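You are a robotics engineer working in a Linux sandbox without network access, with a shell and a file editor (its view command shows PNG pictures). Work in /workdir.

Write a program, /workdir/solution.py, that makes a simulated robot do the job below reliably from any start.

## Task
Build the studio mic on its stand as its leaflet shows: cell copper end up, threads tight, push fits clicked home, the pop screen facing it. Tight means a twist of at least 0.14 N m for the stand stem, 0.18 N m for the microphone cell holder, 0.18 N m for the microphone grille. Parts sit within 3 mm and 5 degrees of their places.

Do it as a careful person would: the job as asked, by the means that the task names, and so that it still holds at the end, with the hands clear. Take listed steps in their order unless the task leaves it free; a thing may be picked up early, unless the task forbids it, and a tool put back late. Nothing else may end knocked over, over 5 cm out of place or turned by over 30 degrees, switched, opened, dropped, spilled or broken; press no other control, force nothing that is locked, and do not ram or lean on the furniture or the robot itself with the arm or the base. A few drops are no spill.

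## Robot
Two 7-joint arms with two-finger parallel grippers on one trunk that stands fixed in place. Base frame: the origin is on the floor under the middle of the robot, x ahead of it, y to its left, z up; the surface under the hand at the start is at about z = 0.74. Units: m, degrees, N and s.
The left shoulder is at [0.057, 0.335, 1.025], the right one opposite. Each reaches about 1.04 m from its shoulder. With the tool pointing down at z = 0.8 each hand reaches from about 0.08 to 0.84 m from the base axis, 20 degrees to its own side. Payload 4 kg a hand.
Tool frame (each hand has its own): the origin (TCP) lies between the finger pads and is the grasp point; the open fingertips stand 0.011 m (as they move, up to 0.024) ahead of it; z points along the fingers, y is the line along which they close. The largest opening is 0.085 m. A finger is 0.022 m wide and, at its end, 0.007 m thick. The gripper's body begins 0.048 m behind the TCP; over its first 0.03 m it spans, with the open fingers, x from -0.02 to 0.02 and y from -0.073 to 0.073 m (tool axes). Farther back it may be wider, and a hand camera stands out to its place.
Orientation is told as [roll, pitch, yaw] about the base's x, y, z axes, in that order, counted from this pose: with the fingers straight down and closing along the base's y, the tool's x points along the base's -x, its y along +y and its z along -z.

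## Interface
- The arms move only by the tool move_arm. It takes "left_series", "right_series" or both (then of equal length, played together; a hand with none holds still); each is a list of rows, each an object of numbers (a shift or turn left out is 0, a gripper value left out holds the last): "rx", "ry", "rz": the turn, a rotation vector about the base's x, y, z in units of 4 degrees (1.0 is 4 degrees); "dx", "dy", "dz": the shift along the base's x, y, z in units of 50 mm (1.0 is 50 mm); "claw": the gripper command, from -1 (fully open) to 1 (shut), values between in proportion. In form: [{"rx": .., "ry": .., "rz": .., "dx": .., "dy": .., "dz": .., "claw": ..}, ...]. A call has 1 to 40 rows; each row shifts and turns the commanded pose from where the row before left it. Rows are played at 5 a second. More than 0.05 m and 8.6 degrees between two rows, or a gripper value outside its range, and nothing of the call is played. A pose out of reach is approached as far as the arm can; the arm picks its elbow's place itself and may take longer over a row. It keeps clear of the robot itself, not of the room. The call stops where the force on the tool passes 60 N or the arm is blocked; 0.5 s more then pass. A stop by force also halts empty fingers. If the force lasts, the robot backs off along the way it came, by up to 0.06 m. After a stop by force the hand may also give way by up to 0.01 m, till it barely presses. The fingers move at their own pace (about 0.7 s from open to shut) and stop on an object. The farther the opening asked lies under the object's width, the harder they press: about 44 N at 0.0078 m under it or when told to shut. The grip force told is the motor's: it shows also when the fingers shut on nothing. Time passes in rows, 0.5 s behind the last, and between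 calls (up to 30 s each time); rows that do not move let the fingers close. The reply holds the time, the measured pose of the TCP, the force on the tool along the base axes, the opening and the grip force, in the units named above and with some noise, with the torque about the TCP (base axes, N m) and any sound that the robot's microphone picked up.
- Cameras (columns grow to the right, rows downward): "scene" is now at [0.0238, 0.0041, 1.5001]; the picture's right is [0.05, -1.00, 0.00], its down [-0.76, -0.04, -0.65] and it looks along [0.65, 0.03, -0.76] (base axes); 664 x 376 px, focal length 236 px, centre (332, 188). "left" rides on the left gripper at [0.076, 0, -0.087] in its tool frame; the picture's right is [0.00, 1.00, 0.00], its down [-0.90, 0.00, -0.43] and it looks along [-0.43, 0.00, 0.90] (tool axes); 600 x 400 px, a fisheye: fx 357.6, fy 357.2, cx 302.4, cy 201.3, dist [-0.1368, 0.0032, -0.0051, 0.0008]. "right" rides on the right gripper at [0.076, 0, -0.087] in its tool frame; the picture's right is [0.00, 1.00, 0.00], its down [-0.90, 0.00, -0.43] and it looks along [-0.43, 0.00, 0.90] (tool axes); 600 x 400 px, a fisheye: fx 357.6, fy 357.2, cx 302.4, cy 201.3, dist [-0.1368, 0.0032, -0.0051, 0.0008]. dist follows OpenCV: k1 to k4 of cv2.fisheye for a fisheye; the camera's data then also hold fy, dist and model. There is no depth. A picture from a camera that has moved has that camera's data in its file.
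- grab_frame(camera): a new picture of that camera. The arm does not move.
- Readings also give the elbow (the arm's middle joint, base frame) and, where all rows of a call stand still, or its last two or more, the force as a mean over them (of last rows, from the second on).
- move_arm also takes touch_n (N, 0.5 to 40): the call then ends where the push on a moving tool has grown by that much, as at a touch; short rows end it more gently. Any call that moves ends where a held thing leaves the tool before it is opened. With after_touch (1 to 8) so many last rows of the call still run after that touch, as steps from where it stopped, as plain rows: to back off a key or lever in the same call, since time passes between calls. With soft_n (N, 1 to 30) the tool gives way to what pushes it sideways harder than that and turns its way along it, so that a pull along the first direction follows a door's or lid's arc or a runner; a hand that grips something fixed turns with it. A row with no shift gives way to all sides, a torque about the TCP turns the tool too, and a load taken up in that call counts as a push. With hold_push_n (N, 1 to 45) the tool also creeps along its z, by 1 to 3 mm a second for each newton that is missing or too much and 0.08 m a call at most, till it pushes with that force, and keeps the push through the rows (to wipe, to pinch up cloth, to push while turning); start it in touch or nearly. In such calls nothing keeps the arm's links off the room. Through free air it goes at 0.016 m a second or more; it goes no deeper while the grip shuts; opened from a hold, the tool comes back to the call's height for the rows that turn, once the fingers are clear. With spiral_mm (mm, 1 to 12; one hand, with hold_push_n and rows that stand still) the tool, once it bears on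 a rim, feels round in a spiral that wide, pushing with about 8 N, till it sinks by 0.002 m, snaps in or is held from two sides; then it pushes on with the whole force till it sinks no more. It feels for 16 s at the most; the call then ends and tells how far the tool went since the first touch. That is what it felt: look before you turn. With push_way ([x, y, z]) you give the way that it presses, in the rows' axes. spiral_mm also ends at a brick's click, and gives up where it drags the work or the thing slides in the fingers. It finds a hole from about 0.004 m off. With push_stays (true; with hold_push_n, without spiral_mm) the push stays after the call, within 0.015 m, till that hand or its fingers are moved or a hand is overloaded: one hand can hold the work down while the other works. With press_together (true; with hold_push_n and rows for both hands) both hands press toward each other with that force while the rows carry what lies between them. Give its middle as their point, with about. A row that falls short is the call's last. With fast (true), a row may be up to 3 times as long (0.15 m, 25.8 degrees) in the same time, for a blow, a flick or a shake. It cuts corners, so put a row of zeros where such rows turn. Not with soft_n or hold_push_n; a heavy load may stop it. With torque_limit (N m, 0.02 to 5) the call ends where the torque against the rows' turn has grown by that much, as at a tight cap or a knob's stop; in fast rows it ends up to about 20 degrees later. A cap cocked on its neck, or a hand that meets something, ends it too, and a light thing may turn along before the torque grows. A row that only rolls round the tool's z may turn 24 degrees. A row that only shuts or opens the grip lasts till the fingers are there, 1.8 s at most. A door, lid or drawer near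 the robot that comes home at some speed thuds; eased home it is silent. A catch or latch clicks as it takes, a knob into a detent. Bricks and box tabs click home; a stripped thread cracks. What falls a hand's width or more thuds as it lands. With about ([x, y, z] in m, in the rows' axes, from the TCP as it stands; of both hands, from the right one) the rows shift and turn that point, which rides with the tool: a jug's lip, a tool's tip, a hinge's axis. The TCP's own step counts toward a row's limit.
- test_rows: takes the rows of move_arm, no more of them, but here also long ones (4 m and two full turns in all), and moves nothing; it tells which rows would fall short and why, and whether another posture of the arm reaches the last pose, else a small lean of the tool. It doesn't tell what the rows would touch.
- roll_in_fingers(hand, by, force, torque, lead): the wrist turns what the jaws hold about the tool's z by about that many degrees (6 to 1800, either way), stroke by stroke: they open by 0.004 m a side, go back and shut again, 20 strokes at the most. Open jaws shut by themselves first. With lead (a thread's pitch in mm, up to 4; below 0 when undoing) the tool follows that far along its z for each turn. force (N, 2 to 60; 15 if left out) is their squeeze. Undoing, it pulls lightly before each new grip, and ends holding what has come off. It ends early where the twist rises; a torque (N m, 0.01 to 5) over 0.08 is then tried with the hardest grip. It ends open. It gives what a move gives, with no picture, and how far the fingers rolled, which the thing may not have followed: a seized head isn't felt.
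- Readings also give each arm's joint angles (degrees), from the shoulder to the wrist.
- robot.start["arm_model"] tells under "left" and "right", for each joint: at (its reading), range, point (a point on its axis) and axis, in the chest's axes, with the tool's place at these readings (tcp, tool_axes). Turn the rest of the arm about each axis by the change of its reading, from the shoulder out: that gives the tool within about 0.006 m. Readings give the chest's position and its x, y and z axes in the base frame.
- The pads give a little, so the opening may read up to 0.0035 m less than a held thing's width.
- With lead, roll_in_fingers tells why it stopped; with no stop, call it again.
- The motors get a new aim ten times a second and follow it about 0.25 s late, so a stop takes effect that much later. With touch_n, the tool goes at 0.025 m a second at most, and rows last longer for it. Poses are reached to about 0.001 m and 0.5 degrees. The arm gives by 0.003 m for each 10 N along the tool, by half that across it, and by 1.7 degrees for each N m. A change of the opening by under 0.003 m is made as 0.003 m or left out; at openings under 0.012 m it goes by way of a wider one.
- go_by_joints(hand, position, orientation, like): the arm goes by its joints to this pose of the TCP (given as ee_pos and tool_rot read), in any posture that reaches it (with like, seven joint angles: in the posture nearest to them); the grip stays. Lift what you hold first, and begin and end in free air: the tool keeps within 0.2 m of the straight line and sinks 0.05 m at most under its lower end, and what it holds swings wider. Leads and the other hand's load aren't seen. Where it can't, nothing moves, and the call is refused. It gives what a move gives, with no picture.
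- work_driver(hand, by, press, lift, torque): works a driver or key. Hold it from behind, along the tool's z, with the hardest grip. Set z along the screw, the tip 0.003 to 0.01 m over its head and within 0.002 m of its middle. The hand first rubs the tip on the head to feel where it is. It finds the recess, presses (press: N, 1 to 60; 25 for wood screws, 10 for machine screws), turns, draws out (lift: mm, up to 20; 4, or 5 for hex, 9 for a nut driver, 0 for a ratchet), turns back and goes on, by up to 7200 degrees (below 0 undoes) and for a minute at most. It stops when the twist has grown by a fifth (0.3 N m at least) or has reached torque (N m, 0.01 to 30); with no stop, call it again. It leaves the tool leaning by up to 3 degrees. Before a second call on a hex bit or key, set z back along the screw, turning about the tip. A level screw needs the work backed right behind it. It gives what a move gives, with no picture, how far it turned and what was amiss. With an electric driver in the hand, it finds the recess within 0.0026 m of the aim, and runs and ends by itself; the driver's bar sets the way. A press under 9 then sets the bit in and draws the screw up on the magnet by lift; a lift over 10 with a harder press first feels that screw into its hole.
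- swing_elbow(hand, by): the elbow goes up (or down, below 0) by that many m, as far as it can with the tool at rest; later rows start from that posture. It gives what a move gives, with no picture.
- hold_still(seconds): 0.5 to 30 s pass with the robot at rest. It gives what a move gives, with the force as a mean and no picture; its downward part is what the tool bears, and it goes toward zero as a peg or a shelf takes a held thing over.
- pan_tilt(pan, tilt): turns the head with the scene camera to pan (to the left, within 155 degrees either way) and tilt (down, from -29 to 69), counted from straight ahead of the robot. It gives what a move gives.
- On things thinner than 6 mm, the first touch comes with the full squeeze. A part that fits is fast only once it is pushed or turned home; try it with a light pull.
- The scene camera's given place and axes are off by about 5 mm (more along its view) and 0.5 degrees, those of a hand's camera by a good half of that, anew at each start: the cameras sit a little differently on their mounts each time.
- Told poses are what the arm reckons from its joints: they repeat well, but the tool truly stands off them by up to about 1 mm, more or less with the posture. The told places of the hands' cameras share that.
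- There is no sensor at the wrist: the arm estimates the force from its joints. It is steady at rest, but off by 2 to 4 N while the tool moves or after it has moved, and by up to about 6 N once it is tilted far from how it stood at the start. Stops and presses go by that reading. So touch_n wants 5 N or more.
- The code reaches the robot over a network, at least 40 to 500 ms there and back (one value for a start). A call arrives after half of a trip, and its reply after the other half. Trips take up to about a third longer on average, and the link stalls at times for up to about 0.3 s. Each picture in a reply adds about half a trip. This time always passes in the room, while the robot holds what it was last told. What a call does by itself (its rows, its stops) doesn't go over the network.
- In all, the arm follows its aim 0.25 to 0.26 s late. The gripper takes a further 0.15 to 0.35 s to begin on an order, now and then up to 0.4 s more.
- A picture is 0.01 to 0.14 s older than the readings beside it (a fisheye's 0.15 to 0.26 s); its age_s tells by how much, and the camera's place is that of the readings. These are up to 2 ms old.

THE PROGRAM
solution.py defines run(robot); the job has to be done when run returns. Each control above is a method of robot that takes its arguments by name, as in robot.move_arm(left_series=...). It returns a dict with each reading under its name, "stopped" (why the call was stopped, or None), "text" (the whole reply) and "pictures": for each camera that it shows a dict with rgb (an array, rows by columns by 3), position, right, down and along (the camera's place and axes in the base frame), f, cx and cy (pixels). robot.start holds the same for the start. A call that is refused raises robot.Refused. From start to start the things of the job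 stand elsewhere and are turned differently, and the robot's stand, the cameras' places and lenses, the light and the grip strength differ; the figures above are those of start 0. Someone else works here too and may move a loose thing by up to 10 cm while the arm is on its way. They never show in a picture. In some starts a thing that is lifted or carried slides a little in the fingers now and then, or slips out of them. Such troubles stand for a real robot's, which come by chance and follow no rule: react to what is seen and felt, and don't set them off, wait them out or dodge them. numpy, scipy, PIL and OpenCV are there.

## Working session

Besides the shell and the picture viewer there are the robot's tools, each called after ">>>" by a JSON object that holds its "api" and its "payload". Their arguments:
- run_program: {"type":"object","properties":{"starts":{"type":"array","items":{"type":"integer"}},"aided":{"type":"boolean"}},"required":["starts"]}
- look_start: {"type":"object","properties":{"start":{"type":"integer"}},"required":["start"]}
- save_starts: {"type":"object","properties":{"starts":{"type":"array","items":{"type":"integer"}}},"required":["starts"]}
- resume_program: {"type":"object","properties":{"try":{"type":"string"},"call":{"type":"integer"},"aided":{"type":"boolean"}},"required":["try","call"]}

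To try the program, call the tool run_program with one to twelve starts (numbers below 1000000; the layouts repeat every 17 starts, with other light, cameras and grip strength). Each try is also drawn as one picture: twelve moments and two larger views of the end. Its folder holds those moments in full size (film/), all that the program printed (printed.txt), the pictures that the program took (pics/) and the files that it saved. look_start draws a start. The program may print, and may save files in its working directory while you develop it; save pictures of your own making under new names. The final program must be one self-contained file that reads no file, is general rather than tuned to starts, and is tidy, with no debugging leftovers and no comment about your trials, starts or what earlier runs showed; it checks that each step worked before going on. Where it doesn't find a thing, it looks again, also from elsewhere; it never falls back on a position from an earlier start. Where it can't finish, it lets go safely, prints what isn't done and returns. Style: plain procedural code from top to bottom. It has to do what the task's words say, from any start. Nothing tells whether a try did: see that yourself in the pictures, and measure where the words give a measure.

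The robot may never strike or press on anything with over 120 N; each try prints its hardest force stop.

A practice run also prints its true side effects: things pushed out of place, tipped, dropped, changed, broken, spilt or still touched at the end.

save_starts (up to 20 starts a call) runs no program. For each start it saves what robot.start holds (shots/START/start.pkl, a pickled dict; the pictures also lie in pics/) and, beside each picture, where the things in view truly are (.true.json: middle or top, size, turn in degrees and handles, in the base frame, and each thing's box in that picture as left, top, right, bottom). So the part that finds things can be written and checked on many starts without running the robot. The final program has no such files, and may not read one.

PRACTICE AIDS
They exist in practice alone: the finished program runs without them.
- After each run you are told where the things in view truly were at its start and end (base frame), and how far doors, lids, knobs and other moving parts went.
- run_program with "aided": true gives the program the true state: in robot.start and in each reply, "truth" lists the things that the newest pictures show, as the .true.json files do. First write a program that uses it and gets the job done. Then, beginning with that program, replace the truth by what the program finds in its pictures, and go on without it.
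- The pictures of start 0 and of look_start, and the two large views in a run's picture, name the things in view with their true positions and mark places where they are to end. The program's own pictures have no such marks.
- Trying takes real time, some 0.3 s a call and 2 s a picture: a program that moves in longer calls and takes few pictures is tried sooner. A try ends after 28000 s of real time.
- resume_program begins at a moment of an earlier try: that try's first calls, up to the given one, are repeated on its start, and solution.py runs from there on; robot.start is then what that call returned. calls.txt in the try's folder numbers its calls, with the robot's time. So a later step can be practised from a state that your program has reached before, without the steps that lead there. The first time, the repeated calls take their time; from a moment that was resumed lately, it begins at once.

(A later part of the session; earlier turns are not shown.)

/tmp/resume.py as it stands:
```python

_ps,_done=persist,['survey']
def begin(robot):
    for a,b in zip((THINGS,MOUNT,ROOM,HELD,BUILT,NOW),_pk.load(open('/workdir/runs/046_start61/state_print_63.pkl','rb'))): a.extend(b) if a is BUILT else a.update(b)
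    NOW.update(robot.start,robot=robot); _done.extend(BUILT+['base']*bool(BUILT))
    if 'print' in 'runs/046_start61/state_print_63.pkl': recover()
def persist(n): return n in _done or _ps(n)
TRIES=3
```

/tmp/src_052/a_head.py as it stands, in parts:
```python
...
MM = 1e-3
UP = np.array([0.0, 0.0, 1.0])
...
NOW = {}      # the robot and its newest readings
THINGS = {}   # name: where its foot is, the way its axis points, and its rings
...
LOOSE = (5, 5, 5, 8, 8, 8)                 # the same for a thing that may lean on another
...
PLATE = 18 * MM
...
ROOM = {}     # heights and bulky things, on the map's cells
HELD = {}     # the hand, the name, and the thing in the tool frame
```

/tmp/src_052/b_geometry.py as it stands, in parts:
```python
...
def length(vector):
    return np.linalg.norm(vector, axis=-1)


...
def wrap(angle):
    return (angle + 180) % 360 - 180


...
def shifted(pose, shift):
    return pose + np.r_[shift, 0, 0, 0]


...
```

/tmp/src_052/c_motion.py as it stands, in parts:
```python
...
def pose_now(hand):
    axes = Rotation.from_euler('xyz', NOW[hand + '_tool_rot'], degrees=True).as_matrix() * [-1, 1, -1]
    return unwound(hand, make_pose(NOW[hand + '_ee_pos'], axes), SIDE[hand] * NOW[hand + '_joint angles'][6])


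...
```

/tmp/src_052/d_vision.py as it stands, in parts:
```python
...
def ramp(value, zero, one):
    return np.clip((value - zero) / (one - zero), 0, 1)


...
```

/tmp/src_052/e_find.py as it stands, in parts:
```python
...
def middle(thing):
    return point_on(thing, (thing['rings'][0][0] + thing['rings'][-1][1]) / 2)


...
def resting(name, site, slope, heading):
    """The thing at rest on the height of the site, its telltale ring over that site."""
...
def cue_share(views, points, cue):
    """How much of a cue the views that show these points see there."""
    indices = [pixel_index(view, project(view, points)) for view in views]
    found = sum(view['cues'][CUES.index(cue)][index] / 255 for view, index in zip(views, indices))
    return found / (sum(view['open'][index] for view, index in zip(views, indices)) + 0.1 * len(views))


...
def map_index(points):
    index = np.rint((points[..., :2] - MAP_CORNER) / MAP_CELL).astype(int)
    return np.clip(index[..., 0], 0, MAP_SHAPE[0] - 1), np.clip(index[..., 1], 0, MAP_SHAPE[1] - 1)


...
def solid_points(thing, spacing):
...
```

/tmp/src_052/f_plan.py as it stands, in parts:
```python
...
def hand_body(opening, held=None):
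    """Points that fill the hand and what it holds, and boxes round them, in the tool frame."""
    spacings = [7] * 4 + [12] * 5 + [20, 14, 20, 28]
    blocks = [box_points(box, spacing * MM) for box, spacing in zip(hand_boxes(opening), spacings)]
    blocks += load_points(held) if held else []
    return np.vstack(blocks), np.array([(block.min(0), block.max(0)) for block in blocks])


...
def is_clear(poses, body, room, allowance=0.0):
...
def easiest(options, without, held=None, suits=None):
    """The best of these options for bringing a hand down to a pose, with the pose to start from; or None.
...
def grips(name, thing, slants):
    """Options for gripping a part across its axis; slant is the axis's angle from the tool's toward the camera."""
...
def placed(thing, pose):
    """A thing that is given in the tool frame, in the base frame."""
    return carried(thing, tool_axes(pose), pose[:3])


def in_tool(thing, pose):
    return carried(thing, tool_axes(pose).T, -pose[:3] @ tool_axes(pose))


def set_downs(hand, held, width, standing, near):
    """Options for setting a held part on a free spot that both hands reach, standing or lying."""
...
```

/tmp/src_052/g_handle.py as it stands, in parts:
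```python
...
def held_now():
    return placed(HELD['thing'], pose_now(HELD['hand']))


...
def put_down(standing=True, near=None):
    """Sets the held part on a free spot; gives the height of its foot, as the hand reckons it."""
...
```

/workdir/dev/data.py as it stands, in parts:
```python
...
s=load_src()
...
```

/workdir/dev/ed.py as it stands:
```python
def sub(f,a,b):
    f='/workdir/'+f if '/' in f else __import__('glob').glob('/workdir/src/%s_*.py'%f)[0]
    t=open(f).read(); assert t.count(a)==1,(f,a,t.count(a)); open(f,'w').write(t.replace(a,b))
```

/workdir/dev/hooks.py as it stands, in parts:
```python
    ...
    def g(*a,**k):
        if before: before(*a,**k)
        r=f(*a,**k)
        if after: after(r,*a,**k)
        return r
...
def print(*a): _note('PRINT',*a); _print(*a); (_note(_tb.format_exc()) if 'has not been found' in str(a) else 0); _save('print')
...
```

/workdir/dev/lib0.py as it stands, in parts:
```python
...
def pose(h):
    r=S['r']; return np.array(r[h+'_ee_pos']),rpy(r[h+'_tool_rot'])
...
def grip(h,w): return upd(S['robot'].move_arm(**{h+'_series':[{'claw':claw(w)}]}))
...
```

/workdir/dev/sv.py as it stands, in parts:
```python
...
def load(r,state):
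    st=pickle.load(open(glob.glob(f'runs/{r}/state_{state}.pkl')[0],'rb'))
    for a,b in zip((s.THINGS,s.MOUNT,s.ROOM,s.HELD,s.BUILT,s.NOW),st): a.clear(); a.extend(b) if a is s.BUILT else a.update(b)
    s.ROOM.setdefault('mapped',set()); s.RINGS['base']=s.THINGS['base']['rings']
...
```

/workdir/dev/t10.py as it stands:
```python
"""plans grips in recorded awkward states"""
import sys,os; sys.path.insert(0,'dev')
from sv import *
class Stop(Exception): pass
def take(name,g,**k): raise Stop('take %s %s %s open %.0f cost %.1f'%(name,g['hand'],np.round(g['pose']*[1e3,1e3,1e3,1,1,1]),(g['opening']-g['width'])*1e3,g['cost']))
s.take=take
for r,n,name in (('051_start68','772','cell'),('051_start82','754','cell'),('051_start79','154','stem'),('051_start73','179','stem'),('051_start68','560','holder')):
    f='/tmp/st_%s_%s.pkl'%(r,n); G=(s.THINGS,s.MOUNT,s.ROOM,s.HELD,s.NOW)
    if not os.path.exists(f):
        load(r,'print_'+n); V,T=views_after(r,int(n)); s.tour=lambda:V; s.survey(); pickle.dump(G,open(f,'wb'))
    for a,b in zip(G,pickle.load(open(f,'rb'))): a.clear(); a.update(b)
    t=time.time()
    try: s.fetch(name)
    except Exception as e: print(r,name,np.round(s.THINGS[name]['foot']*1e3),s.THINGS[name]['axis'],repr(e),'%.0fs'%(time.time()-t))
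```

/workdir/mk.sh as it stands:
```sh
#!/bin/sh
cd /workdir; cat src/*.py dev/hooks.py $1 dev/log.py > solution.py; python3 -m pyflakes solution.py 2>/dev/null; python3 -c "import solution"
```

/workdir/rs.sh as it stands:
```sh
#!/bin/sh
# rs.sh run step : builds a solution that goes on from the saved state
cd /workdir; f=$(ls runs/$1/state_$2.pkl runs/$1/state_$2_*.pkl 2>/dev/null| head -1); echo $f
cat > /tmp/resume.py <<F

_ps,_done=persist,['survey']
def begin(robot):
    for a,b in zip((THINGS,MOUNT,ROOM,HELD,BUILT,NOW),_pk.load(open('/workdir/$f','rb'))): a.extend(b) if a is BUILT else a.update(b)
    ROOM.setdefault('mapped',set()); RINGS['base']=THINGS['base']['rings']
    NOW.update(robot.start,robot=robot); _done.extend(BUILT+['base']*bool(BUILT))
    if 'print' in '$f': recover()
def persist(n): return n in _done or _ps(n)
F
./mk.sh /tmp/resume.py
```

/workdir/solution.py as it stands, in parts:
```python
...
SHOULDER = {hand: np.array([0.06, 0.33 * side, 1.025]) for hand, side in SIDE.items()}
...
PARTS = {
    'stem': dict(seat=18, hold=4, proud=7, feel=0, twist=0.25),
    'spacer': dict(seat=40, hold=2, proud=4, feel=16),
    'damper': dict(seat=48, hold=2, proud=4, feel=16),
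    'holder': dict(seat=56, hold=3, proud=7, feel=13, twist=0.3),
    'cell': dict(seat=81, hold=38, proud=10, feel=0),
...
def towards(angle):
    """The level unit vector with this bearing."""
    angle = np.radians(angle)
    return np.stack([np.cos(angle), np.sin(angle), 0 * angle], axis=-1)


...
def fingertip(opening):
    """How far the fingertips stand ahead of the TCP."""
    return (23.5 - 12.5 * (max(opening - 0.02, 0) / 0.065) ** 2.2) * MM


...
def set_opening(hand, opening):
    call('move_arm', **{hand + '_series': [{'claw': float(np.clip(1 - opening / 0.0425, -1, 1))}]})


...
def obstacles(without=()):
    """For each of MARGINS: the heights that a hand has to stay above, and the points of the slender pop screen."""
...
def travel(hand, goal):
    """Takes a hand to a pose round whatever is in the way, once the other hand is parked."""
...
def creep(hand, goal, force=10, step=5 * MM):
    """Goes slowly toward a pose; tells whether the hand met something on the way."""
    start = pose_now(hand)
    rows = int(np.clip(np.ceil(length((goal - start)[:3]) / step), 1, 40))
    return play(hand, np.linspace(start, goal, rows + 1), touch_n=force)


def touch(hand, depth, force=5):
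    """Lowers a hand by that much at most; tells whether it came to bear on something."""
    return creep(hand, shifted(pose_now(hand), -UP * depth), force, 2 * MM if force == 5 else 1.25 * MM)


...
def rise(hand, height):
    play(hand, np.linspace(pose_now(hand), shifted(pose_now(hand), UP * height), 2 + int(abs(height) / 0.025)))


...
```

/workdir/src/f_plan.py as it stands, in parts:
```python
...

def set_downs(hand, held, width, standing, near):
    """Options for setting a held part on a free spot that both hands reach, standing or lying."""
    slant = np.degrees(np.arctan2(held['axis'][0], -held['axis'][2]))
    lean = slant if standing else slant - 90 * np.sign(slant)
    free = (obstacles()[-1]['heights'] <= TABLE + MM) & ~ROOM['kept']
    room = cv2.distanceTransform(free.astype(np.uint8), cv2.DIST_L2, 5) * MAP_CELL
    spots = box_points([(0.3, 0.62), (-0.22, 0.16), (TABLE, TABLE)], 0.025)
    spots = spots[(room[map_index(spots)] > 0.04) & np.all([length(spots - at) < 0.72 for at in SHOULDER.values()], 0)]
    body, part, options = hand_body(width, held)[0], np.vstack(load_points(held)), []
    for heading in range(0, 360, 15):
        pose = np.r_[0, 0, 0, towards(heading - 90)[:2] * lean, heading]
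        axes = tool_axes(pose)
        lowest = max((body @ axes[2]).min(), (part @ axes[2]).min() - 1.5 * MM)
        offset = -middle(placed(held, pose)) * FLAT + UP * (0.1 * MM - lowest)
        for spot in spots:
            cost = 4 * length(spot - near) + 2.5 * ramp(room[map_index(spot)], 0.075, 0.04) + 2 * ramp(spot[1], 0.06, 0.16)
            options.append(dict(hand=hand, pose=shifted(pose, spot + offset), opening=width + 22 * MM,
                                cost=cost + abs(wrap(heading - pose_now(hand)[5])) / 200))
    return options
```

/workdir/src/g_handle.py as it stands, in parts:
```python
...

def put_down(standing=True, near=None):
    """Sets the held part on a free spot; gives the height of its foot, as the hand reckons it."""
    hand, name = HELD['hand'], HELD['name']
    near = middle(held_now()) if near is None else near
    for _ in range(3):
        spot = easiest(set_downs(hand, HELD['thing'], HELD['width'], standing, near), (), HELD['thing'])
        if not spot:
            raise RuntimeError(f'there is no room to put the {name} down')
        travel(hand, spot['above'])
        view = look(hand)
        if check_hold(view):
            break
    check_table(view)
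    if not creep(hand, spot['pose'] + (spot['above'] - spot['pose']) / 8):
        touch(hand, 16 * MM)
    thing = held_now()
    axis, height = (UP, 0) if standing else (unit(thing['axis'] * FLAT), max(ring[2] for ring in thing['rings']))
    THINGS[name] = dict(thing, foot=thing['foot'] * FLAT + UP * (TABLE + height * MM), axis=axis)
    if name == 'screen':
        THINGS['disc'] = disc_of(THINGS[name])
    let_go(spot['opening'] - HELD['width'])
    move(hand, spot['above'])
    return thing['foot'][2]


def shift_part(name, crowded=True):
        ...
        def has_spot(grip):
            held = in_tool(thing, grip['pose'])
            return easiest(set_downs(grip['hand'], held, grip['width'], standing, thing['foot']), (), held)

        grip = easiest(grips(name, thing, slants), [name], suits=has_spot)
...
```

View /workdir/v/a.png

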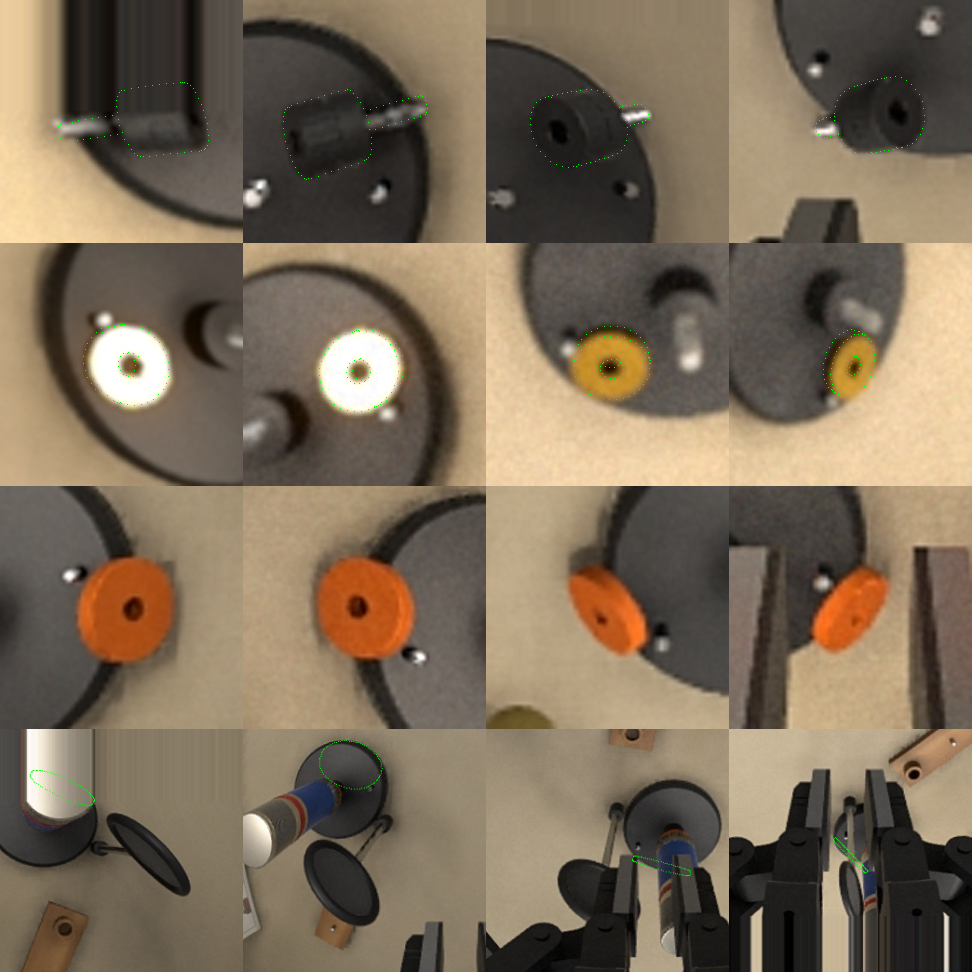

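```bash
cd /workdir && PYTHONPATH=dev python3 - <<'E'
from ed import sub
sub('e','''    for name in THINGS.keys() - set(without):
        if name in ('screen', 'disc'):
            slender = np.vstack([slender, solid_points(THINGS[name], 12)])
        else:
            points = solid_points(THINGS[name], 2)
''','''    for name, thing in dict(THINGS, pin=NOW['pin']).items():
        if name in without or not thing:
            continue
        if name in ('screen', 'disc'):
            slender = np.vstack([slender, solid_points(thing, 12)])
        else:
            points = solid_points(thing, 2)
''')
sub('h',"loose=False, haven={})","loose=False, pin=None, haven={})")
sub('f','''        if opening not in bodies:
            bodies[opening] = hand_body(opening, held)
''','''        shut = option.get('width', opening)
        for gap in {opening, shut} - bodies.keys():
            bodies[gap] = hand_body(gap, held)
        if not is_clear(pose[None], bodies[shut], rooms[-1]):
            continue
''')
sub('e','''        strength *= cue_share(views, cells + UP * 180 * MM, colour) * (ROOM['heights'][map_index(cells)] > 0)
''','''        strength *= cue_share(views, cells + UP * 175 * MM, colour) ** 3
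''')
sub('e','''        on_base = name != 'base' and length(site - THINGS['base']['foot']) < 58 * MM
        yield site + UP * (144 * MM if name == 'disc' else PLATE * on_base)
''','''        floor = PLATE * (name != 'base' and length(site - THINGS['base']['foot']) < 58 * MM)
        if name == 'disc':
            floor += (144 if ROOM['heights'][map_index(site)] > 0 else 132) * MM
        yield site + UP * floor
''')
E
python3 dev/sv.py 052_start99 print_2183 screen b4 > /tmp/o2 & python3 /tmp/d1.py 052_start90 739 damper a; wait; cat /tmp/o2
```

```text
[0.55 0.01 0.76] 53 -71.0 [0.62 0.   0.74]
at_rest None [550.  10. 760.] 0.0 
S [557.   9. 744.] err 14 tilt 0 0.58 0.00 raw 0.49 5
S [555.   9. 759.] err 1 tilt 90 0.54 0.47 raw 0.47 5
S [555.   9. 759.] err 2 tilt 90 0.52 0.47 raw 0.47 5
at_rest None [565. -20. 778.] 0.0 
S [550.  -6. 777.] err 24 tilt 90 0.38 0.26 raw 0.26 5
S [560.  -6. 777.] err 24 tilt 90 0.38 0.33 raw 0.33 5
at_rest None [ 665. -300.  760.] 0.0 
at_rest None [ 625. -310.  760.] 0.07 
at_rest None [ 605. -345.  760.] 0.0 
at_rest None [ 730. -305.  760.] 0.0 
at_rest None [ 610. -380.  760.] 0.0 
at_rest None [565.  40. 760.] 0.0 
S [551.  23. 759.] err 15 tilt 90 0.35 0.33 raw 0.33 5
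S [554.  27. 759.] err 19 tilt 90 0.35 0.31 raw 0.31 5
at_rest None [685. 145. 760.] 0.025 
at_rest None [585.  10. 778.] 0.0 
at_rest None [ 700. -290.  760.] 0.0 
at_rest None [550.  10. 760.] 0.0 
S [557.   9. 744.] err 14 tilt 0 0.58 0.00 raw 0.49 5
S [555.   9. 759.] err 1 tilt 90 0.54 0.47 raw 0.47 5
S [555.   9. 759.] err 2 tilt 90 0.52 0.47 raw 0.47 5
at_rest None [565. -20. 778.] 0.0 
S [550.  -6. 777.] err 24 tilt 90 0.38 0.26 raw 0.26 5
S [560.  -6. 777.] err 24 tilt 90 0.38 0.33 raw 0.33 5
at_rest None [ 665. -300.  760.] 0.0 
at_rest None [ 625. -310.  760.] 0.07 
at_rest None [ 605. -345.  760.] 0.0 
at_rest None [ 730. -305.  760.] 0.0 
at_rest None [ 610. -380.  760.] 0.0 
at_rest None [565.  40. 760.] 0.0 
S [551.  23. 759.] err 15 tilt 90 0.35 0.33 raw 0.33 5
S [554.  27. 759.] err 19 tilt 90 0.35 0.31 raw 0.31 5
at_rest None [685. 145. 760.] 0.025 
at_rest None [585.  10. 778.] 0.0 
at_rest None [ 700. -290.  760.] 0.0 
astray orange [548.   6. 746.] 0.0 0.178 0.000
L [554.   8. 758.] err 1 tilt 53 0.67 0.71 raw 0.77 5
L [554.   8. 758.] err 1 tilt 53 0.65 0.71 raw 0.78 5
L [554.   8. 758.] err 1 tilt 53 0.62 0.71 raw 0.77 5
L [554.   8. 758.] err 1 tilt 53 0.62 0.72 raw 0.78 5
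L [554.   8. 758.] err 0 tilt 52 0.61 0.70 raw 0.76 5
L [554.   8. 757.] err 1 tilt 54 0.60 0.69 raw 0.75 5
astray orange [566.  24. 764.] 0.0 0.081 0.000
L [557.  12. 751.] err 9 tilt 68 0.51 0.00 raw 0.47 5
L [557.  10. 751.] err 8 tilt 63 0.50 0.00 raw 0.55 5
L [556.  13. 746.] err 13 tilt 51 0.49 0.00 raw 0.41 5
L [558.  11. 751.] err 9 tilt 34 0.49 0.00 raw 0.46 5
L [559.  12. 749.] err 11 tilt 38 0.48 0.00 raw 0.45 5
L [555.  12. 749.] err 10 tilt 50 0.48 0.00 raw 0.47 5
astray orange [566. -12. 764.] 0.0 0.046 0.000
L [557.   0. 769.] err 14 tilt 91 0.48 0.42 raw 0.46 5
L [557.   1. 770.] err 14 tilt 91 0.46 0.40 raw 0.44 5
L [557.   1. 768.] err 13 tilt 88 0.43 0.41 raw 0.45 5
L [562.  -4. 773.] err 21 tilt 72 0.43 0.32 raw 0.34 5
L [558.  -1. 771.] err 16 tilt 58 0.42 0.42 raw 0.46 5
L [557.   1. 757.] err 8 tilt 74 0.42 0.41 raw 0.44 5
astray orange [ 602. -372.  788.] 0.0 0.035 0.000
L [ 603. -363.  782.] err 375 tilt 68 0.68 0.78 raw 0.84 1
L [ 605. -368.  780.] err 380 tilt 63 0.66 0.76 raw 0.83 1
L [ 604. -364.  788.] err 377 tilt 58 0.57 0.47 raw 0.51 1
10 1s [0.541, 0.069, 0.843] 0 128.0
screen [541.  69. 805.] [0. 0. 1.] [0.73]
disc [541.  69. 909.] [-0.79 -0.61 -0.01] [0.94]
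```

View /workdir/v/a.png

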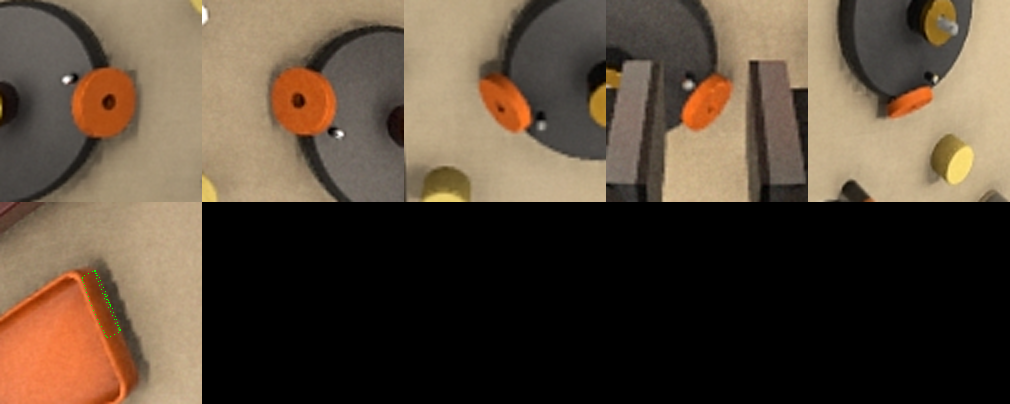

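```bash
cd /workdir && PYTHONPATH=dev python3 - <<'E'
from ed import sub
sub('e',"trust = (0.92 if play is LOOSE else 1)","trust = (0.6 + 0.08 * min(len(views), 4) if play is LOOSE else 1)")
sub('e',"dict(THINGS, pin=NOW['pin']).items()","dict(THINGS, pin='base' not in without and NOW['pin']).items()")
E
awk '$1>=125 && $1<=560' runs/052_start90/notes.txt | cut -d' ' -f1,3- | cut -c1-90; grep -n 'liner' runs/052_start99/notes.txt | cut -d: -f2- | cut -d' ' -f1,3- | cut -c1-90
```

```text
125 DROP stem 0.85 [-297.5,439.7,13.0] 90
125 PRINT stem: dropped
168 survey missing ['fallen disc']
168 take stem left [25.0, 16.0, 33.0] c5.5
174  confirm stem True 0.90 [-0.2,0.0,0.0] tilt90.0
185  hold stem True 0.77 [-13.8,-0.2,22.2] [0.4,0.4,2.2] tilt90.0
189 put (False,) 0.7551
189 take stem right [-10.0, 35.0, 33.0] c5.2
198  confirm stem True 0.89 [0.0,-0.3,0.0] tilt90.0
216  hold stem False 0.82 [-12.9,1.1,30.7] [1.4,0.1,-1.9] tilt0.0
220  hold stem True 0.78 [-12.9,1.1,30.7] [1.9,0.5,-1.1] tilt0.0
224 put (True,) 0.7388
224 take stem right [0.0, -0.0, 60.0] c2.1
233  confirm stem True 0.94 [0.1,-0.5,0.0] tilt0.0
247 PRINT stem: it slipped out of the fingers
292 survey missing ['fallen disc']
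292 take stem left [5.0, 35.0, -8.0] c2.8
298  confirm stem True 0.91 [-1.7,0.2,0.0] tilt90.0
310  hold stem True 0.62 [15.3,0.0,6.4] [-1.6,0.3,0.3] tilt90.0
314 put (False,) 0.7531
314 take stem left [5.0, 19.0, -14.0] c2.3
319  confirm stem True 0.93 [-1.5,0.3,0.0] tilt90.0
331  hold stem True 0.81 [15.8,0.0,10.2] [-1.3,0.7,0.3] tilt90.0
335 put (False,) 0.7532
335 take stem right [-0.0, -0.0, -30.0] c2.6
343  confirm stem True 0.88 [-1.1,0.7,0.0] tilt90.0
352 PRINT stem: it slipped out of the fingers
398 survey missing ['fallen disc']
398 take stem right [11.0, 17.0, -33.0] c2.9
409  confirm stem True 0.90 [-0.5,-0.0,0.0] tilt90.0
417  hold stem True 0.71 [15.3,-0.1,10.3] [-1.2,0.9,0.6] tilt90.0
421 put (False,) 0.7531
421 take stem left [10.0, 17.0, -30.0] c2.3
428  confirm stem True 0.93 [-1.5,0.4,-0.0] tilt90.0
436  hold stem True 0.77 [16.2,-0.2,9.3] [-0.8,0.3,0.7] tilt90.0
440 put (False,) 0.7530
440 take stem left [10.0, 17.0, -30.0] c2.2
443  confirm stem True 0.92 [-1.4,0.4,-0.0] tilt90.0
455  hold stem True 0.77 [16.2,-0.0,9.9] [-1.2,0.4,-0.4] tilt90.0
459 put (False,) 0.7529
459 take stem right [0.0, -0.0, 150.0] c2.4
468  confirm stem True 0.90 [1.2,0.5,0.0] tilt90.0
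480  hold stem True 0.86 [-15.0,0.6,15.7] [1.6,0.1,-0.0] tilt90.0
484 put (False,) 0.7530
484 PRINT stem: the stem could not be stood up
532 survey missing ['fallen disc']
532 take stem left [0.0, 0.0, -30.0] c2.7
538  confirm stem True 0.89 [-0.8,0.2,0.0] tilt90.0
546  hold stem True 0.89 [14.8,0.0,15.6] [-1.3,0.7,0.1] tilt90.0
550 put (False,) 0.7529
550 take stem right [-19.0, -31.0, 132.0] c4.2
557  confirm stem True 0.87 [0.5,-0.1,0.0] tilt90.0
1729 STEP liner
1729 take liner right [0.0, -0.0, 10.0] c1.7
1735  confirm liner True 0.96 [0.4,-0.7,0.5] tilt0.0
1744 DROP liner 0.85 [-88.6,-12.7,16.0] 90
1744 PRINT liner: dropped
1786 take liner left [10.0, -20.0, -181.0] c3.9
1797  confirm liner True 0.86 [0.1,-0.6,-0.0] tilt90.0
1805  hold liner True 0.87 [18.0,-0.1,11.4] [0.1,-0.3,0.1] tilt90.0
1809 take liner left [-0.0, -0.0, 30.0] c2.0
1817  confirm liner True 0.96 [-0.5,-1.2,-0.0] tilt90.0
1830  hold liner True 0.75 [-20.2,1.1,15.0] [-0.6,-1.3,-0.2] tilt90.0
1834 take liner right [-0.0, -0.0, 31.0] c1.8
1841  confirm liner True 0.98 [-0.6,-0.5,-0.0] tilt90.0
1851  hold liner True 0.82 [-19.5,0.3,15.1] [-0.4,-1.3,-0.1] tilt90.0
1855 take liner right [-0.0, -0.0, 30.0] c1.9
1858  confirm liner True 0.97 [0.1,-0.7,-0.0] tilt90.0
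1867  hold liner True 0.81 [-19.3,0.4,15.3] [-0.5,-0.9,0.3] tilt90.0
1871 PRINT liner: the liner could not be stood up
1917 take liner left [-17.0, 30.0, 29.0] c2.6
1923  confirm liner True 0.94 [-0.2,-2.2,0.0] tilt90.0
1943  hold liner True 0.93 [-16.4,1.1,25.5] [0.0,-1.6,-2.1] tilt0.0
1947 take liner left [0.0, -0.0, -40.0] c1.8
1955  confirm liner True 0.94 [-0.6,-1.2,-0.5] tilt0.0
1975  hold liner True 0.73 [-0.5,1.1,39.4] [-0.9,-0.7,-0.1] tilt0.0
1975 lineup liner relerr [0.7,-0.8] crown-whole [-0.0,-0.0]
1980 in liner [-0.5,0.1,166.5]
1985 top liner -4.3 
```

```bash
cd /workdir && cat > /tmp/d4.py <<'E'
import sys; sys.path.insert(0,'dev')
from sv import *
load('052_start90','print_484')
for n in list(s.THINGS):
    if n not in('base','screen','disc'): del s.THINGS[n]
s.NOW['whim']=0
name=sys.argv[1]
for spot in ((.35,-.03),(.45,-.03),(.45,.1),(.45,-.17),(.58,-.15)):
    o=''
    for b in range(0,360,30):
        th=s.resting(name,np.r_[spot,.74],0,b); s.THINGS[name]=th
        G=s.grips(name,th,{55: 0, 45: 1, 35: 2, -55: 2, -45: 2})
        def has_spot(grip):
            held=s.in_tool(th,grip['pose']); return s.easiest(s.set_downs(grip['hand'],held,grip['width'],True,th['foot']),(),held)
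        t=time.time(); g=s.easiest(G,[name]); t=time.time()-t; g2=g and s.easiest(G,[name],suits=has_spot)
        o+=' %d:%s/%s'%(b,g and g['hand'][0]+'%.1f'%g['cost'] or '-',g2 and '%.1f'%g2['cost'] or '-')
    print(spot,o,'%.2f'%t,flush=True)
E
timeout 500 python3 /tmp/d4.py stem > /tmp/o1 & timeout 500 python3 /tmp/d4.py liner > /tmp/o2; wait; cat /tmp/o1 /tmp/o2
```

```text
(0.35, -0.03)  0:r1.6/1.6 30:r1.6/1.6 60:l2.0/2.0 90:l2.7/2.7 120:r4.0/4.0 150:r3.8/3.8 180:-/- 210:l3.9/3.9 240:l2.5/2.5 270:r2.8/2.8 300:r1.8/1.8 330:l1.7/1.7 0.05
(0.45, -0.03)  0:r2.5/2.5 30:r1.7/1.7 60:r1.9/1.9 90:l2.8/2.8 120:l4.1/4.1 150:r2.9/2.9 180:r3.0/3.0 210:l2.1/2.1 240:l3.0/3.0 270:r2.5/2.5 300:r2.0/2.0 330:r1.9/1.9 0.05
(0.45, 0.1)  0:l1.7/1.7 30:l1.8/1.8 60:l1.9/1.9 90:l2.2/2.2 120:l3.2/3.2 150:-/- 180:l3.2/3.2 210:l2.2/2.2 240:l1.9/1.9 270:l1.8/1.8 300:l1.7/1.7 330:l1.6/1.6 0.04
(0.45, -0.17)  0:r1.6/1.6 30:r1.5/1.5 60:r1.6/1.6 90:r1.7/1.7 120:r1.8/1.8 150:r2.3/2.3 180:l2.6/2.6 210:l4.8/4.8 240:r3.0/3.0 270:r1.9/1.9 300:r1.8/1.8 330:r1.7/1.7 0.05
(0.58, -0.15)  0:-/- 30:-/- 60:r2.6/2.6 90:r3.5/3.5 120:r2.1/2.1 150:r2.7/2.7 180:l3.0/3.0 210:l4.4/4.4 240:r3.1/3.1 270:r2.9/2.9 300:r4.6/5.6 330:r2.1/2.1 0.04
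(0.35, -0.03)  0:r1.6/1.6 30:r1.6/1.6 60:l2.0/2.0 90:l2.7/2.7 120:r4.0/4.0 150:r3.7/3.7 180:-/- 210:l3.8/3.8 240:l2.4/2.4 270:r2.8/2.8 300:r1.8/1.8 330:l1.7/1.7 0.05
(0.45, -0.03)  0:r2.5/2.5 30:r1.7/1.7 60:r1.9/1.9 90:l2.8/2.8 120:l4.0/4.0 150:r2.8/2.8 180:r3.0/3.0 210:l2.1/2.1 240:l2.9/2.9 270:r2.5/2.5 300:r2.0/2.0 330:r1.9/1.9 0.05
(0.45, 0.1)  0:l1.7/1.7 30:l1.8/1.8 60:l1.9/1.9 90:l2.2/2.2 120:l3.2/3.2 150:-/- 180:l3.2/3.2 210:l2.2/2.2 240:l1.9/1.9 270:l1.8/1.8 300:l1.7/1.7 330:l1.6/1.6 0.04
(0.45, -0.17)  0:r1.6/1.6 30:r1.5/1.5 60:r1.6/1.6 90:r1.7/1.7 120:r1.8/1.8 150:r2.3/2.3 180:l2.6/2.6 210:l4.0/4.0 240:r3.0/3.0 270:r1.9/1.9 300:r1.8/1.8 330:r1.7/1.7 0.04
(0.58, -0.15)  0:-/- 30:l4.5/4.5 60:r2.5/2.5 90:r3.5/3.5 120:r2.1/2.1 150:r2.7/2.7 180:l3.0/3.0 210:l4.1/4.1 240:r3.1/3.1 270:r2.9/2.9 300:r4.4/4.4 330:r2.1/2.1 0.04
```

```bash
cd /workdir && PYTHONPATH=dev python3 - <<'E'
from ed import sub
sub('f','''def set_downs(hand, held, width, standing, near):
    """Options for setting a held part on a free spot that both hands reach, standing or lying."""''','''def free_spot(name, hand, held, width, standing, near):
    """The best way to set a held part down where both hands reach: standing, or lying so that it can be stood up."""''')
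sub('f','''        for spot in spots:
            cost = 4 * length(spot - near) + 2.5 * ramp(room[map_index(spot)], 0.075, 0.04) + 2 * ramp(spot[1], 0.06, 0.16)
            options.append(dict(hand=hand, pose=shifted(pose, spot + offset), opening=width + 22 * MM,
                                cost=cost + abs(wrap(heading - pose_now(hand)[5])) / 200))
    return options
''','''        turning = abs(wrap(heading - pose_now(hand)[5])) / 200 - (not standing) * (axes @ held['axis'])[0]
        costs = 4 * length(spots - near) + 2.5 * ramp(room[map_index(spots)], 0.075, 0.04) + 2 * ramp(spots[:, 1], 0.06, 0.16)
        options += [dict(hand=hand, pose=shifted(pose, spot + offset), opening=width + 22 * MM, cost=cost + turning)
                    for spot, cost in zip(spots, costs)]

    def can_stand_up(option):
        return easiest(grips(name, placed(held, option['pose']), {55: 0}), ())

    handy = not standing and easiest(sorted(options, key=lambda option: option['cost'])[:600:2], (), held, can_stand_up)
    return handy or easiest(options, (), held)
''')
sub('g',"spot = easiest(set_downs(hand, HELD['thing'], HELD['width'], standing, near), (), HELD['thing'])","spot = free_spot(name, hand, HELD['thing'], HELD['width'], standing, near)")
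sub('g','''            held = in_tool(thing, grip['pose'])
            return easiest(set_downs(grip['hand'], held, grip['width'], standing, thing['foot']), (), held)
''','''            return free_spot(name, grip['hand'], in_tool(thing, grip['pose']), grip['width'], standing, middle(thing))
''')
sub('g','''def put_down(standing=True, near=None):''','''def put_down(standing=True):''')
sub('g','''    hand, name = HELD['hand'], HELD['name']
    near = middle(held_now()) if near is None else near
''','''    hand, name, near = HELD['hand'], HELD['name'], middle(held_now())
''')
t=open('dev/t10.py').read()
t=t.replace("('051_start68','560','holder')","('051_start68','560','holder'),('052_start85','131','stem'),('052_start87','272','spacer'),('052_start90','739','damper'),('052_start90','352','stem'),('052_start99','1744','liner')")
open('dev/t10.py','w').write(t)
E
grep -n "set_downs\|put_down(" src/*.py; python3 dev/t10.py
```

```text
src/g_handle.py:180:def put_down(standing=True):
src/g_handle.py:220:            put_down(standing)
src/h_job.py:38:        put_down()
src/h_job.py:141:        depth = RINGS['sleeve'][0][1] - (in_sleeve - put_down()) / MM
src/h_job.py:368:                put_down(HELD['thing']['axis'][2] < -0.45)
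051_start68 cell [596. 207. 740.] [ 0. -0.  1.] Stop('take cell left [596. 207. 802.   0.  -0. -10.] open 18 cost 2.5') 0s
051_start82 cell [541. -43. 747.] [0.65 0.55 0.53] Stop('take cell right [563. -27. 787.   4.   8.  46.] open 18 cost 6.2') 0s
051_start79 stem [564.   4. 758.] [ 0. -0.  1.] Stop('take stem right [564.   4. 786.   0.  -0.  60.] open 18 cost 2.7') 0s
051_start73 stem [594.  36. 764.] [-0.  0.  1.] Stop('take stem left [594.  36. 791.   0.  -0. -30.] open 18 cost 2.0') 0s
051_start68 holder [506. -45. 765.] [-0.25 -0.94 -0.24] Stop('take holder right [ 503.  -71.  774.   52.    5. -109.] open 8 cost 5.2') 1s
052_start85 stem [530.  61. 780.] [-0.84 -0.14 -0.53] Stop('take stem left [518.  53. 793.  23.  11.  26.] open 18 cost 8.5') 1s
052_start87 spacer [568.   1. 758.] [-0. -0.  1.] RuntimeError('no hand gets at the spacer') 0s
052_start90 damper [557.   8. 756.] [-0.8   0.02  0.6 ] Stop('take damper right [540.  10. 779.  -6. -18. 186.] open 18 cost 5.9') 0s
052_start90 stem [353.  35. 753.] [-0.84  0.54  0.  ] Stop('take stem left [343.  41. 768.  11.  17. -33.] open 18 cost 2.5') 0s
052_start99 liner [498.   5. 756.] [ 1.    0.01 -0.  ] Stop('take liner left [ 511.    3.  772.   10.  -20. -181.] open 18 cost 3.9') 2s
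```

```bash
cd /workdir && PYTHONPATH=dev python3 - <<'E'
from ed import sub
sub('g','''def shift_part(name, crowded=True):
    """Moves a part to a free spot: onto its foot if a hand can do that, or else so that one can next time.

    Where no hand gets at it, a part that crowds it is moved instead.
    """''','''def draw_out(name):
    """Sets the shut fingertips on a part that is hemmed in, and draws it toward more room."""
    points, room = solid_points(THINGS[name], 4), obstacles([name])[-1]
    top = points[points[:, 2] > points[:, 2].max() - MM].mean(0)
    ways = towards(np.arange(0, 360, 15)) * 25 * MM
    passing = points + ways[:, None, None] * np.linspace(0.3, 1.8, 6)[:, None, None]
    blocked = (passing[..., 2] + 2 * MM < room['heights'][map_index(passing)]).mean((1, 2))
    way = ways[np.argmin(blocked + NOW['chance'].uniform(0, 0.005, len(ways)))]
    options = [dict(hand=hand, pose=np.r_[top + UP * fingertip(0), 0, 0, heading], opening=0, cost=length(top - SHOULDER[hand]))
               for hand in SIDE for heading in range(0, 360, 15)]
    best = easiest(options, [name], suits=lambda option: easiest([dict(option, pose=shifted(option['pose'], way))], [name]))
    if best:
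        hand = best['hand']
        set_opening(hand, 0)
        travel(hand, best['above'])
        if not creep(hand, shifted(best['pose'], UP * 8 * MM)):
            touch(hand, 12 * MM)
        creep(hand, shifted(pose_now(hand), way), 15)
        rise(hand, 0.08)


def shift_part(name):
    """Moves a part to a free spot: onto its foot if a hand can do that, or else so that one can next time."""''')
sub('g','''    gaps = {other: length(middle(THINGS[other]) - middle(thing)) for other in THINGS.keys() & PARTS.keys() - {name, 'screen'}}
    if not crowded or min(gaps.values(), default=1) > 0.08:
        raise RuntimeError(f'no hand gets at the {name}')
    shift_part(min(gaps, key=gaps.get), crowded=False)
''','''    if NOW['whim'] and name != 'screen':
        draw_out(name)
    raise RuntimeError(f'no hand gets round the {name}')
''')
E
./rs.sh 052_start87 print_272; echo "PARTS={k:PARTS[k] for k in PARTS}
_b=build
def build(n):
    if n=='damper': raise SystemExit
    _b(n)" >> solution.py; sed -n '/^2070 /,/^2165 /p' runs/052_start99/log.txt | grep -E 'roll_in|^#' | cut -c1-330 | sed 's/p\[.*|/|/' | head -30; grep -E 'DROP|PRINT' runs/052_start99/notes.txt | cut -d' ' -f1,3- | grep -v dropped | cut -c1-70
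```

```text
runs/052_start87/state_print_272.pkl
#  hold grille True 0.80 [0.3,0.3,34.1] [-0.0,-0.9,-0.1] tilt0.0
#  confirm base True 0.78 [0.2,-1.4,-0.0] tilt0.0 yaw-90
# lineup grille relerr [0.4,-0.6] crown-whole [-0.0,-0.0]
# in grille [0.3,0.2,158.9]
2082 3516.2 roll_in_fingers hand=right by=1800 force=20 torque=0.28 lead=1.25 | fingers rolled: 890.0 / strokes: 6
2083 3578.4 roll_in_fingers hand=right by=1800 force=20 torque=0.28 lead=1.25 | fingers rolled: 720.0 / strokes: 5
2084 3639.8 roll_in_fingers hand=right by=1800 force=20 torque=0.28 lead=1.25 | fingers rolled: 720.0 / strokes: 5
2085 3700.9 roll_in_fingers hand=right by=1800 force=20 torque=0.28 lead=1.25 | fingers rolled: 720.0 / strokes: 5
2086 3744.4 roll_in_fingers hand=right by=1800 force=20 torque=0.28 lead=1.25 | heard: pop / fingers rolled: 424.0 / strokes: 4 / stopped: it has come off its thread and is still held
# PRINT grille: the grille does not come tight
# survey missing ['fallen disc']
# take grille right [0.0, -0.0, 30.0] c2.0
#  confirm grille True 0.84 [2.3,-0.3,2.0] tilt0.0
2155 3903.1 roll_in_fingers hand=right by=1800 force=20 torque=0.28 lead=1.25 | fingers rolled: 890.0 / strokes: 6
2156 3933.1 roll_in_fingers hand=right by=1800 force=20 torque=0.28 lead=1.25 | fingers rolled: 164.0 / strokes: 3 / stopped: the twist at the wrist rose to the torque asked for
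2157 3945.6 roll_in_fingers hand=right by=1800 force=20 torque=0.28 lead=1.25 | fingers rolled: 8.0 / strokes: 2 / stopped: the twist at the wrist rose to the torque asked for
# top grille -0.1 
# STEP screen
# take screen left [0.0, -0.0, 60.0] c-8.7
117 PRINT stem: it slipped out of the fingers
226 DROP stem 0.85 [-23.8,-5.0,42.0] 0
327 DROP spacer 1.0 [-0.0,1.1,44.0] 0
418 DROP damper 1.0 [0.3,1.2,52.0] 0
537 DROP holder 0.85 [-170.6,-92.9,30.0] 0
611 PRINT holder: the left hand fell short of its aim
757 DROP cell 0.4 [-53.5,-90.3,7.0] 90
819 PRINT cell: the fingers did not get hold of the cell
1025 PRINT the preamp sinks 4.7 mm into the sleeve
1050 DROP sleeve 0.75 [-20.8,-94.9,21.0] 90
1192 PRINT the preamp sinks 5.7 mm into the sleeve
1301 PRINT the preamp sinks 4.3 mm into the sleeve
1368 DROP preamp 0.75 [-123.8,-80.0,19.0] 0
1481 DROP capsule 0.4 [-66.9,38.1,13.0] 90
1621 DROP ring 0.75 [69.4,99.3,4.0] 180
1744 DROP liner 0.85 [-88.6,-12.7,16.0] 90
1871 PRINT liner: the liner could not be stood up
2002 DROP grille 0.4 [46.1,-109.6,23.0] 0
2088 PRINT grille: the grille does not come tight
2183 DROP screen 0.75 [-57.3,46.1,103.0] 0
2226 PRINT screen: the 'screen' has not been found
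2278 PRINT screen: the 'screen' has not been found
2332 PRINT screen: the 'screen' has not been found
2383 PRINT screen: the 'screen' has not been found
2435 PRINT screen: the 'screen' has not been found
2492 PRINT not fitted: screen
```

>>> {"api": "resume_program", "payload": {"try": "052_start87", "call": 272, "aided": true}}

```text
start 87: the program ran to its end; ended at 954 s after 268 calls; force stops 0; side effects: none; picture: runs/053_start87/film.png
truly, at the start (base frame, m): microphone stand base middle [0.624, 0.016, 0.755], turned -90.0 degrees; brass spacer middle [0.461, -0.047, 0.744], turned -5.0 degrees; orange rubber damper middle [0.511, 0.143, 0.744], turned -3.0 degrees; copper-topped cell middle [0.432, 0.187, 0.765], turned -107.0 degrees; red trim ring middle [0.623, 0.149, 0.744], turned 6.0 degrees; yellow foam liner middle [0.624, -0.13, 0.754], turned 5.0 degrees; stand stem middle [0.413, -0.232, 0.753], turned -98.0 degrees; microphone cell holder middle [0.522, 0.007, 0.761], turned -90.0 degrees; blue microphone sleeve middle [0.532, -0.225, 0.761], turned -164.0 degrees; microphone preamplifier middle [0.606, 0.274, 0.759], turned 96.0 degrees; microphone capsule middle [0.675, -0.118, 0.751], turned -68.0 degrees; microphone grille middle [0.654, -0.228, 0.763], turned 65.0 degrees; pop screen middle [0.702, 0.251, 0.855], turned -84.0 degrees; brass thumb nut middle [0.595, -0.463, 0.895], turned -90.0 degrees; peg board middle [0.705, 0.226, 0.754], turned -84.0 degrees
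truly, at the end (base frame, m): microphone stand base middle [0.602, 0.017, 0.755], turned -89.0 degrees; brass spacer middle [0.567, 0.0, 0.762], turned 15.0 degrees; orange rubber damper middle [0.511, 0.143, 0.744], turned -3.0 degrees; copper-topped cell middle [0.432, 0.187, 0.765], turned -107.0 degrees; red trim ring middle [0.623, 0.149, 0.744], turned 6.0 degrees; yellow foam liner middle [0.624, -0.13, 0.754], turned 5.0 degrees; stand stem middle [0.602, 0.017, 0.782], turned 69.0 degrees; microphone cell holder middle [0.397, -0.127, 0.77], turned 7.0 degrees; blue microphone sleeve middle [0.532, -0.225, 0.761], turned -164.0 degrees; microphone preamplifier middle [0.606, 0.274, 0.759], turned 96.0 degrees; microphone capsule middle [0.675, -0.118, 0.751], turned -68.0 degrees; microphone grille middle [0.654, -0.228, 0.763], turned 65.0 degrees; pop screen middle [0.702, 0.251, 0.855], turned -84.0 degrees; brass thumb nut middle [0.595, -0.463, 0.895], turned -90.0 degrees; valve guard middle [0.595, -0.56, 0.881], turned -90.0 degrees; valve middle [0.595, -0.51, 0.828], turned -90.0 degrees
spacer: no hand gets round the spacer
spacer: no hand gets round the spacer
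spacer: no hand gets round the spacer
spacer: no hand gets round the spacer
not fitted: spacer, damper, holder, cell, sleeve, preamp, capsule, ring, liner, grille, screen
```

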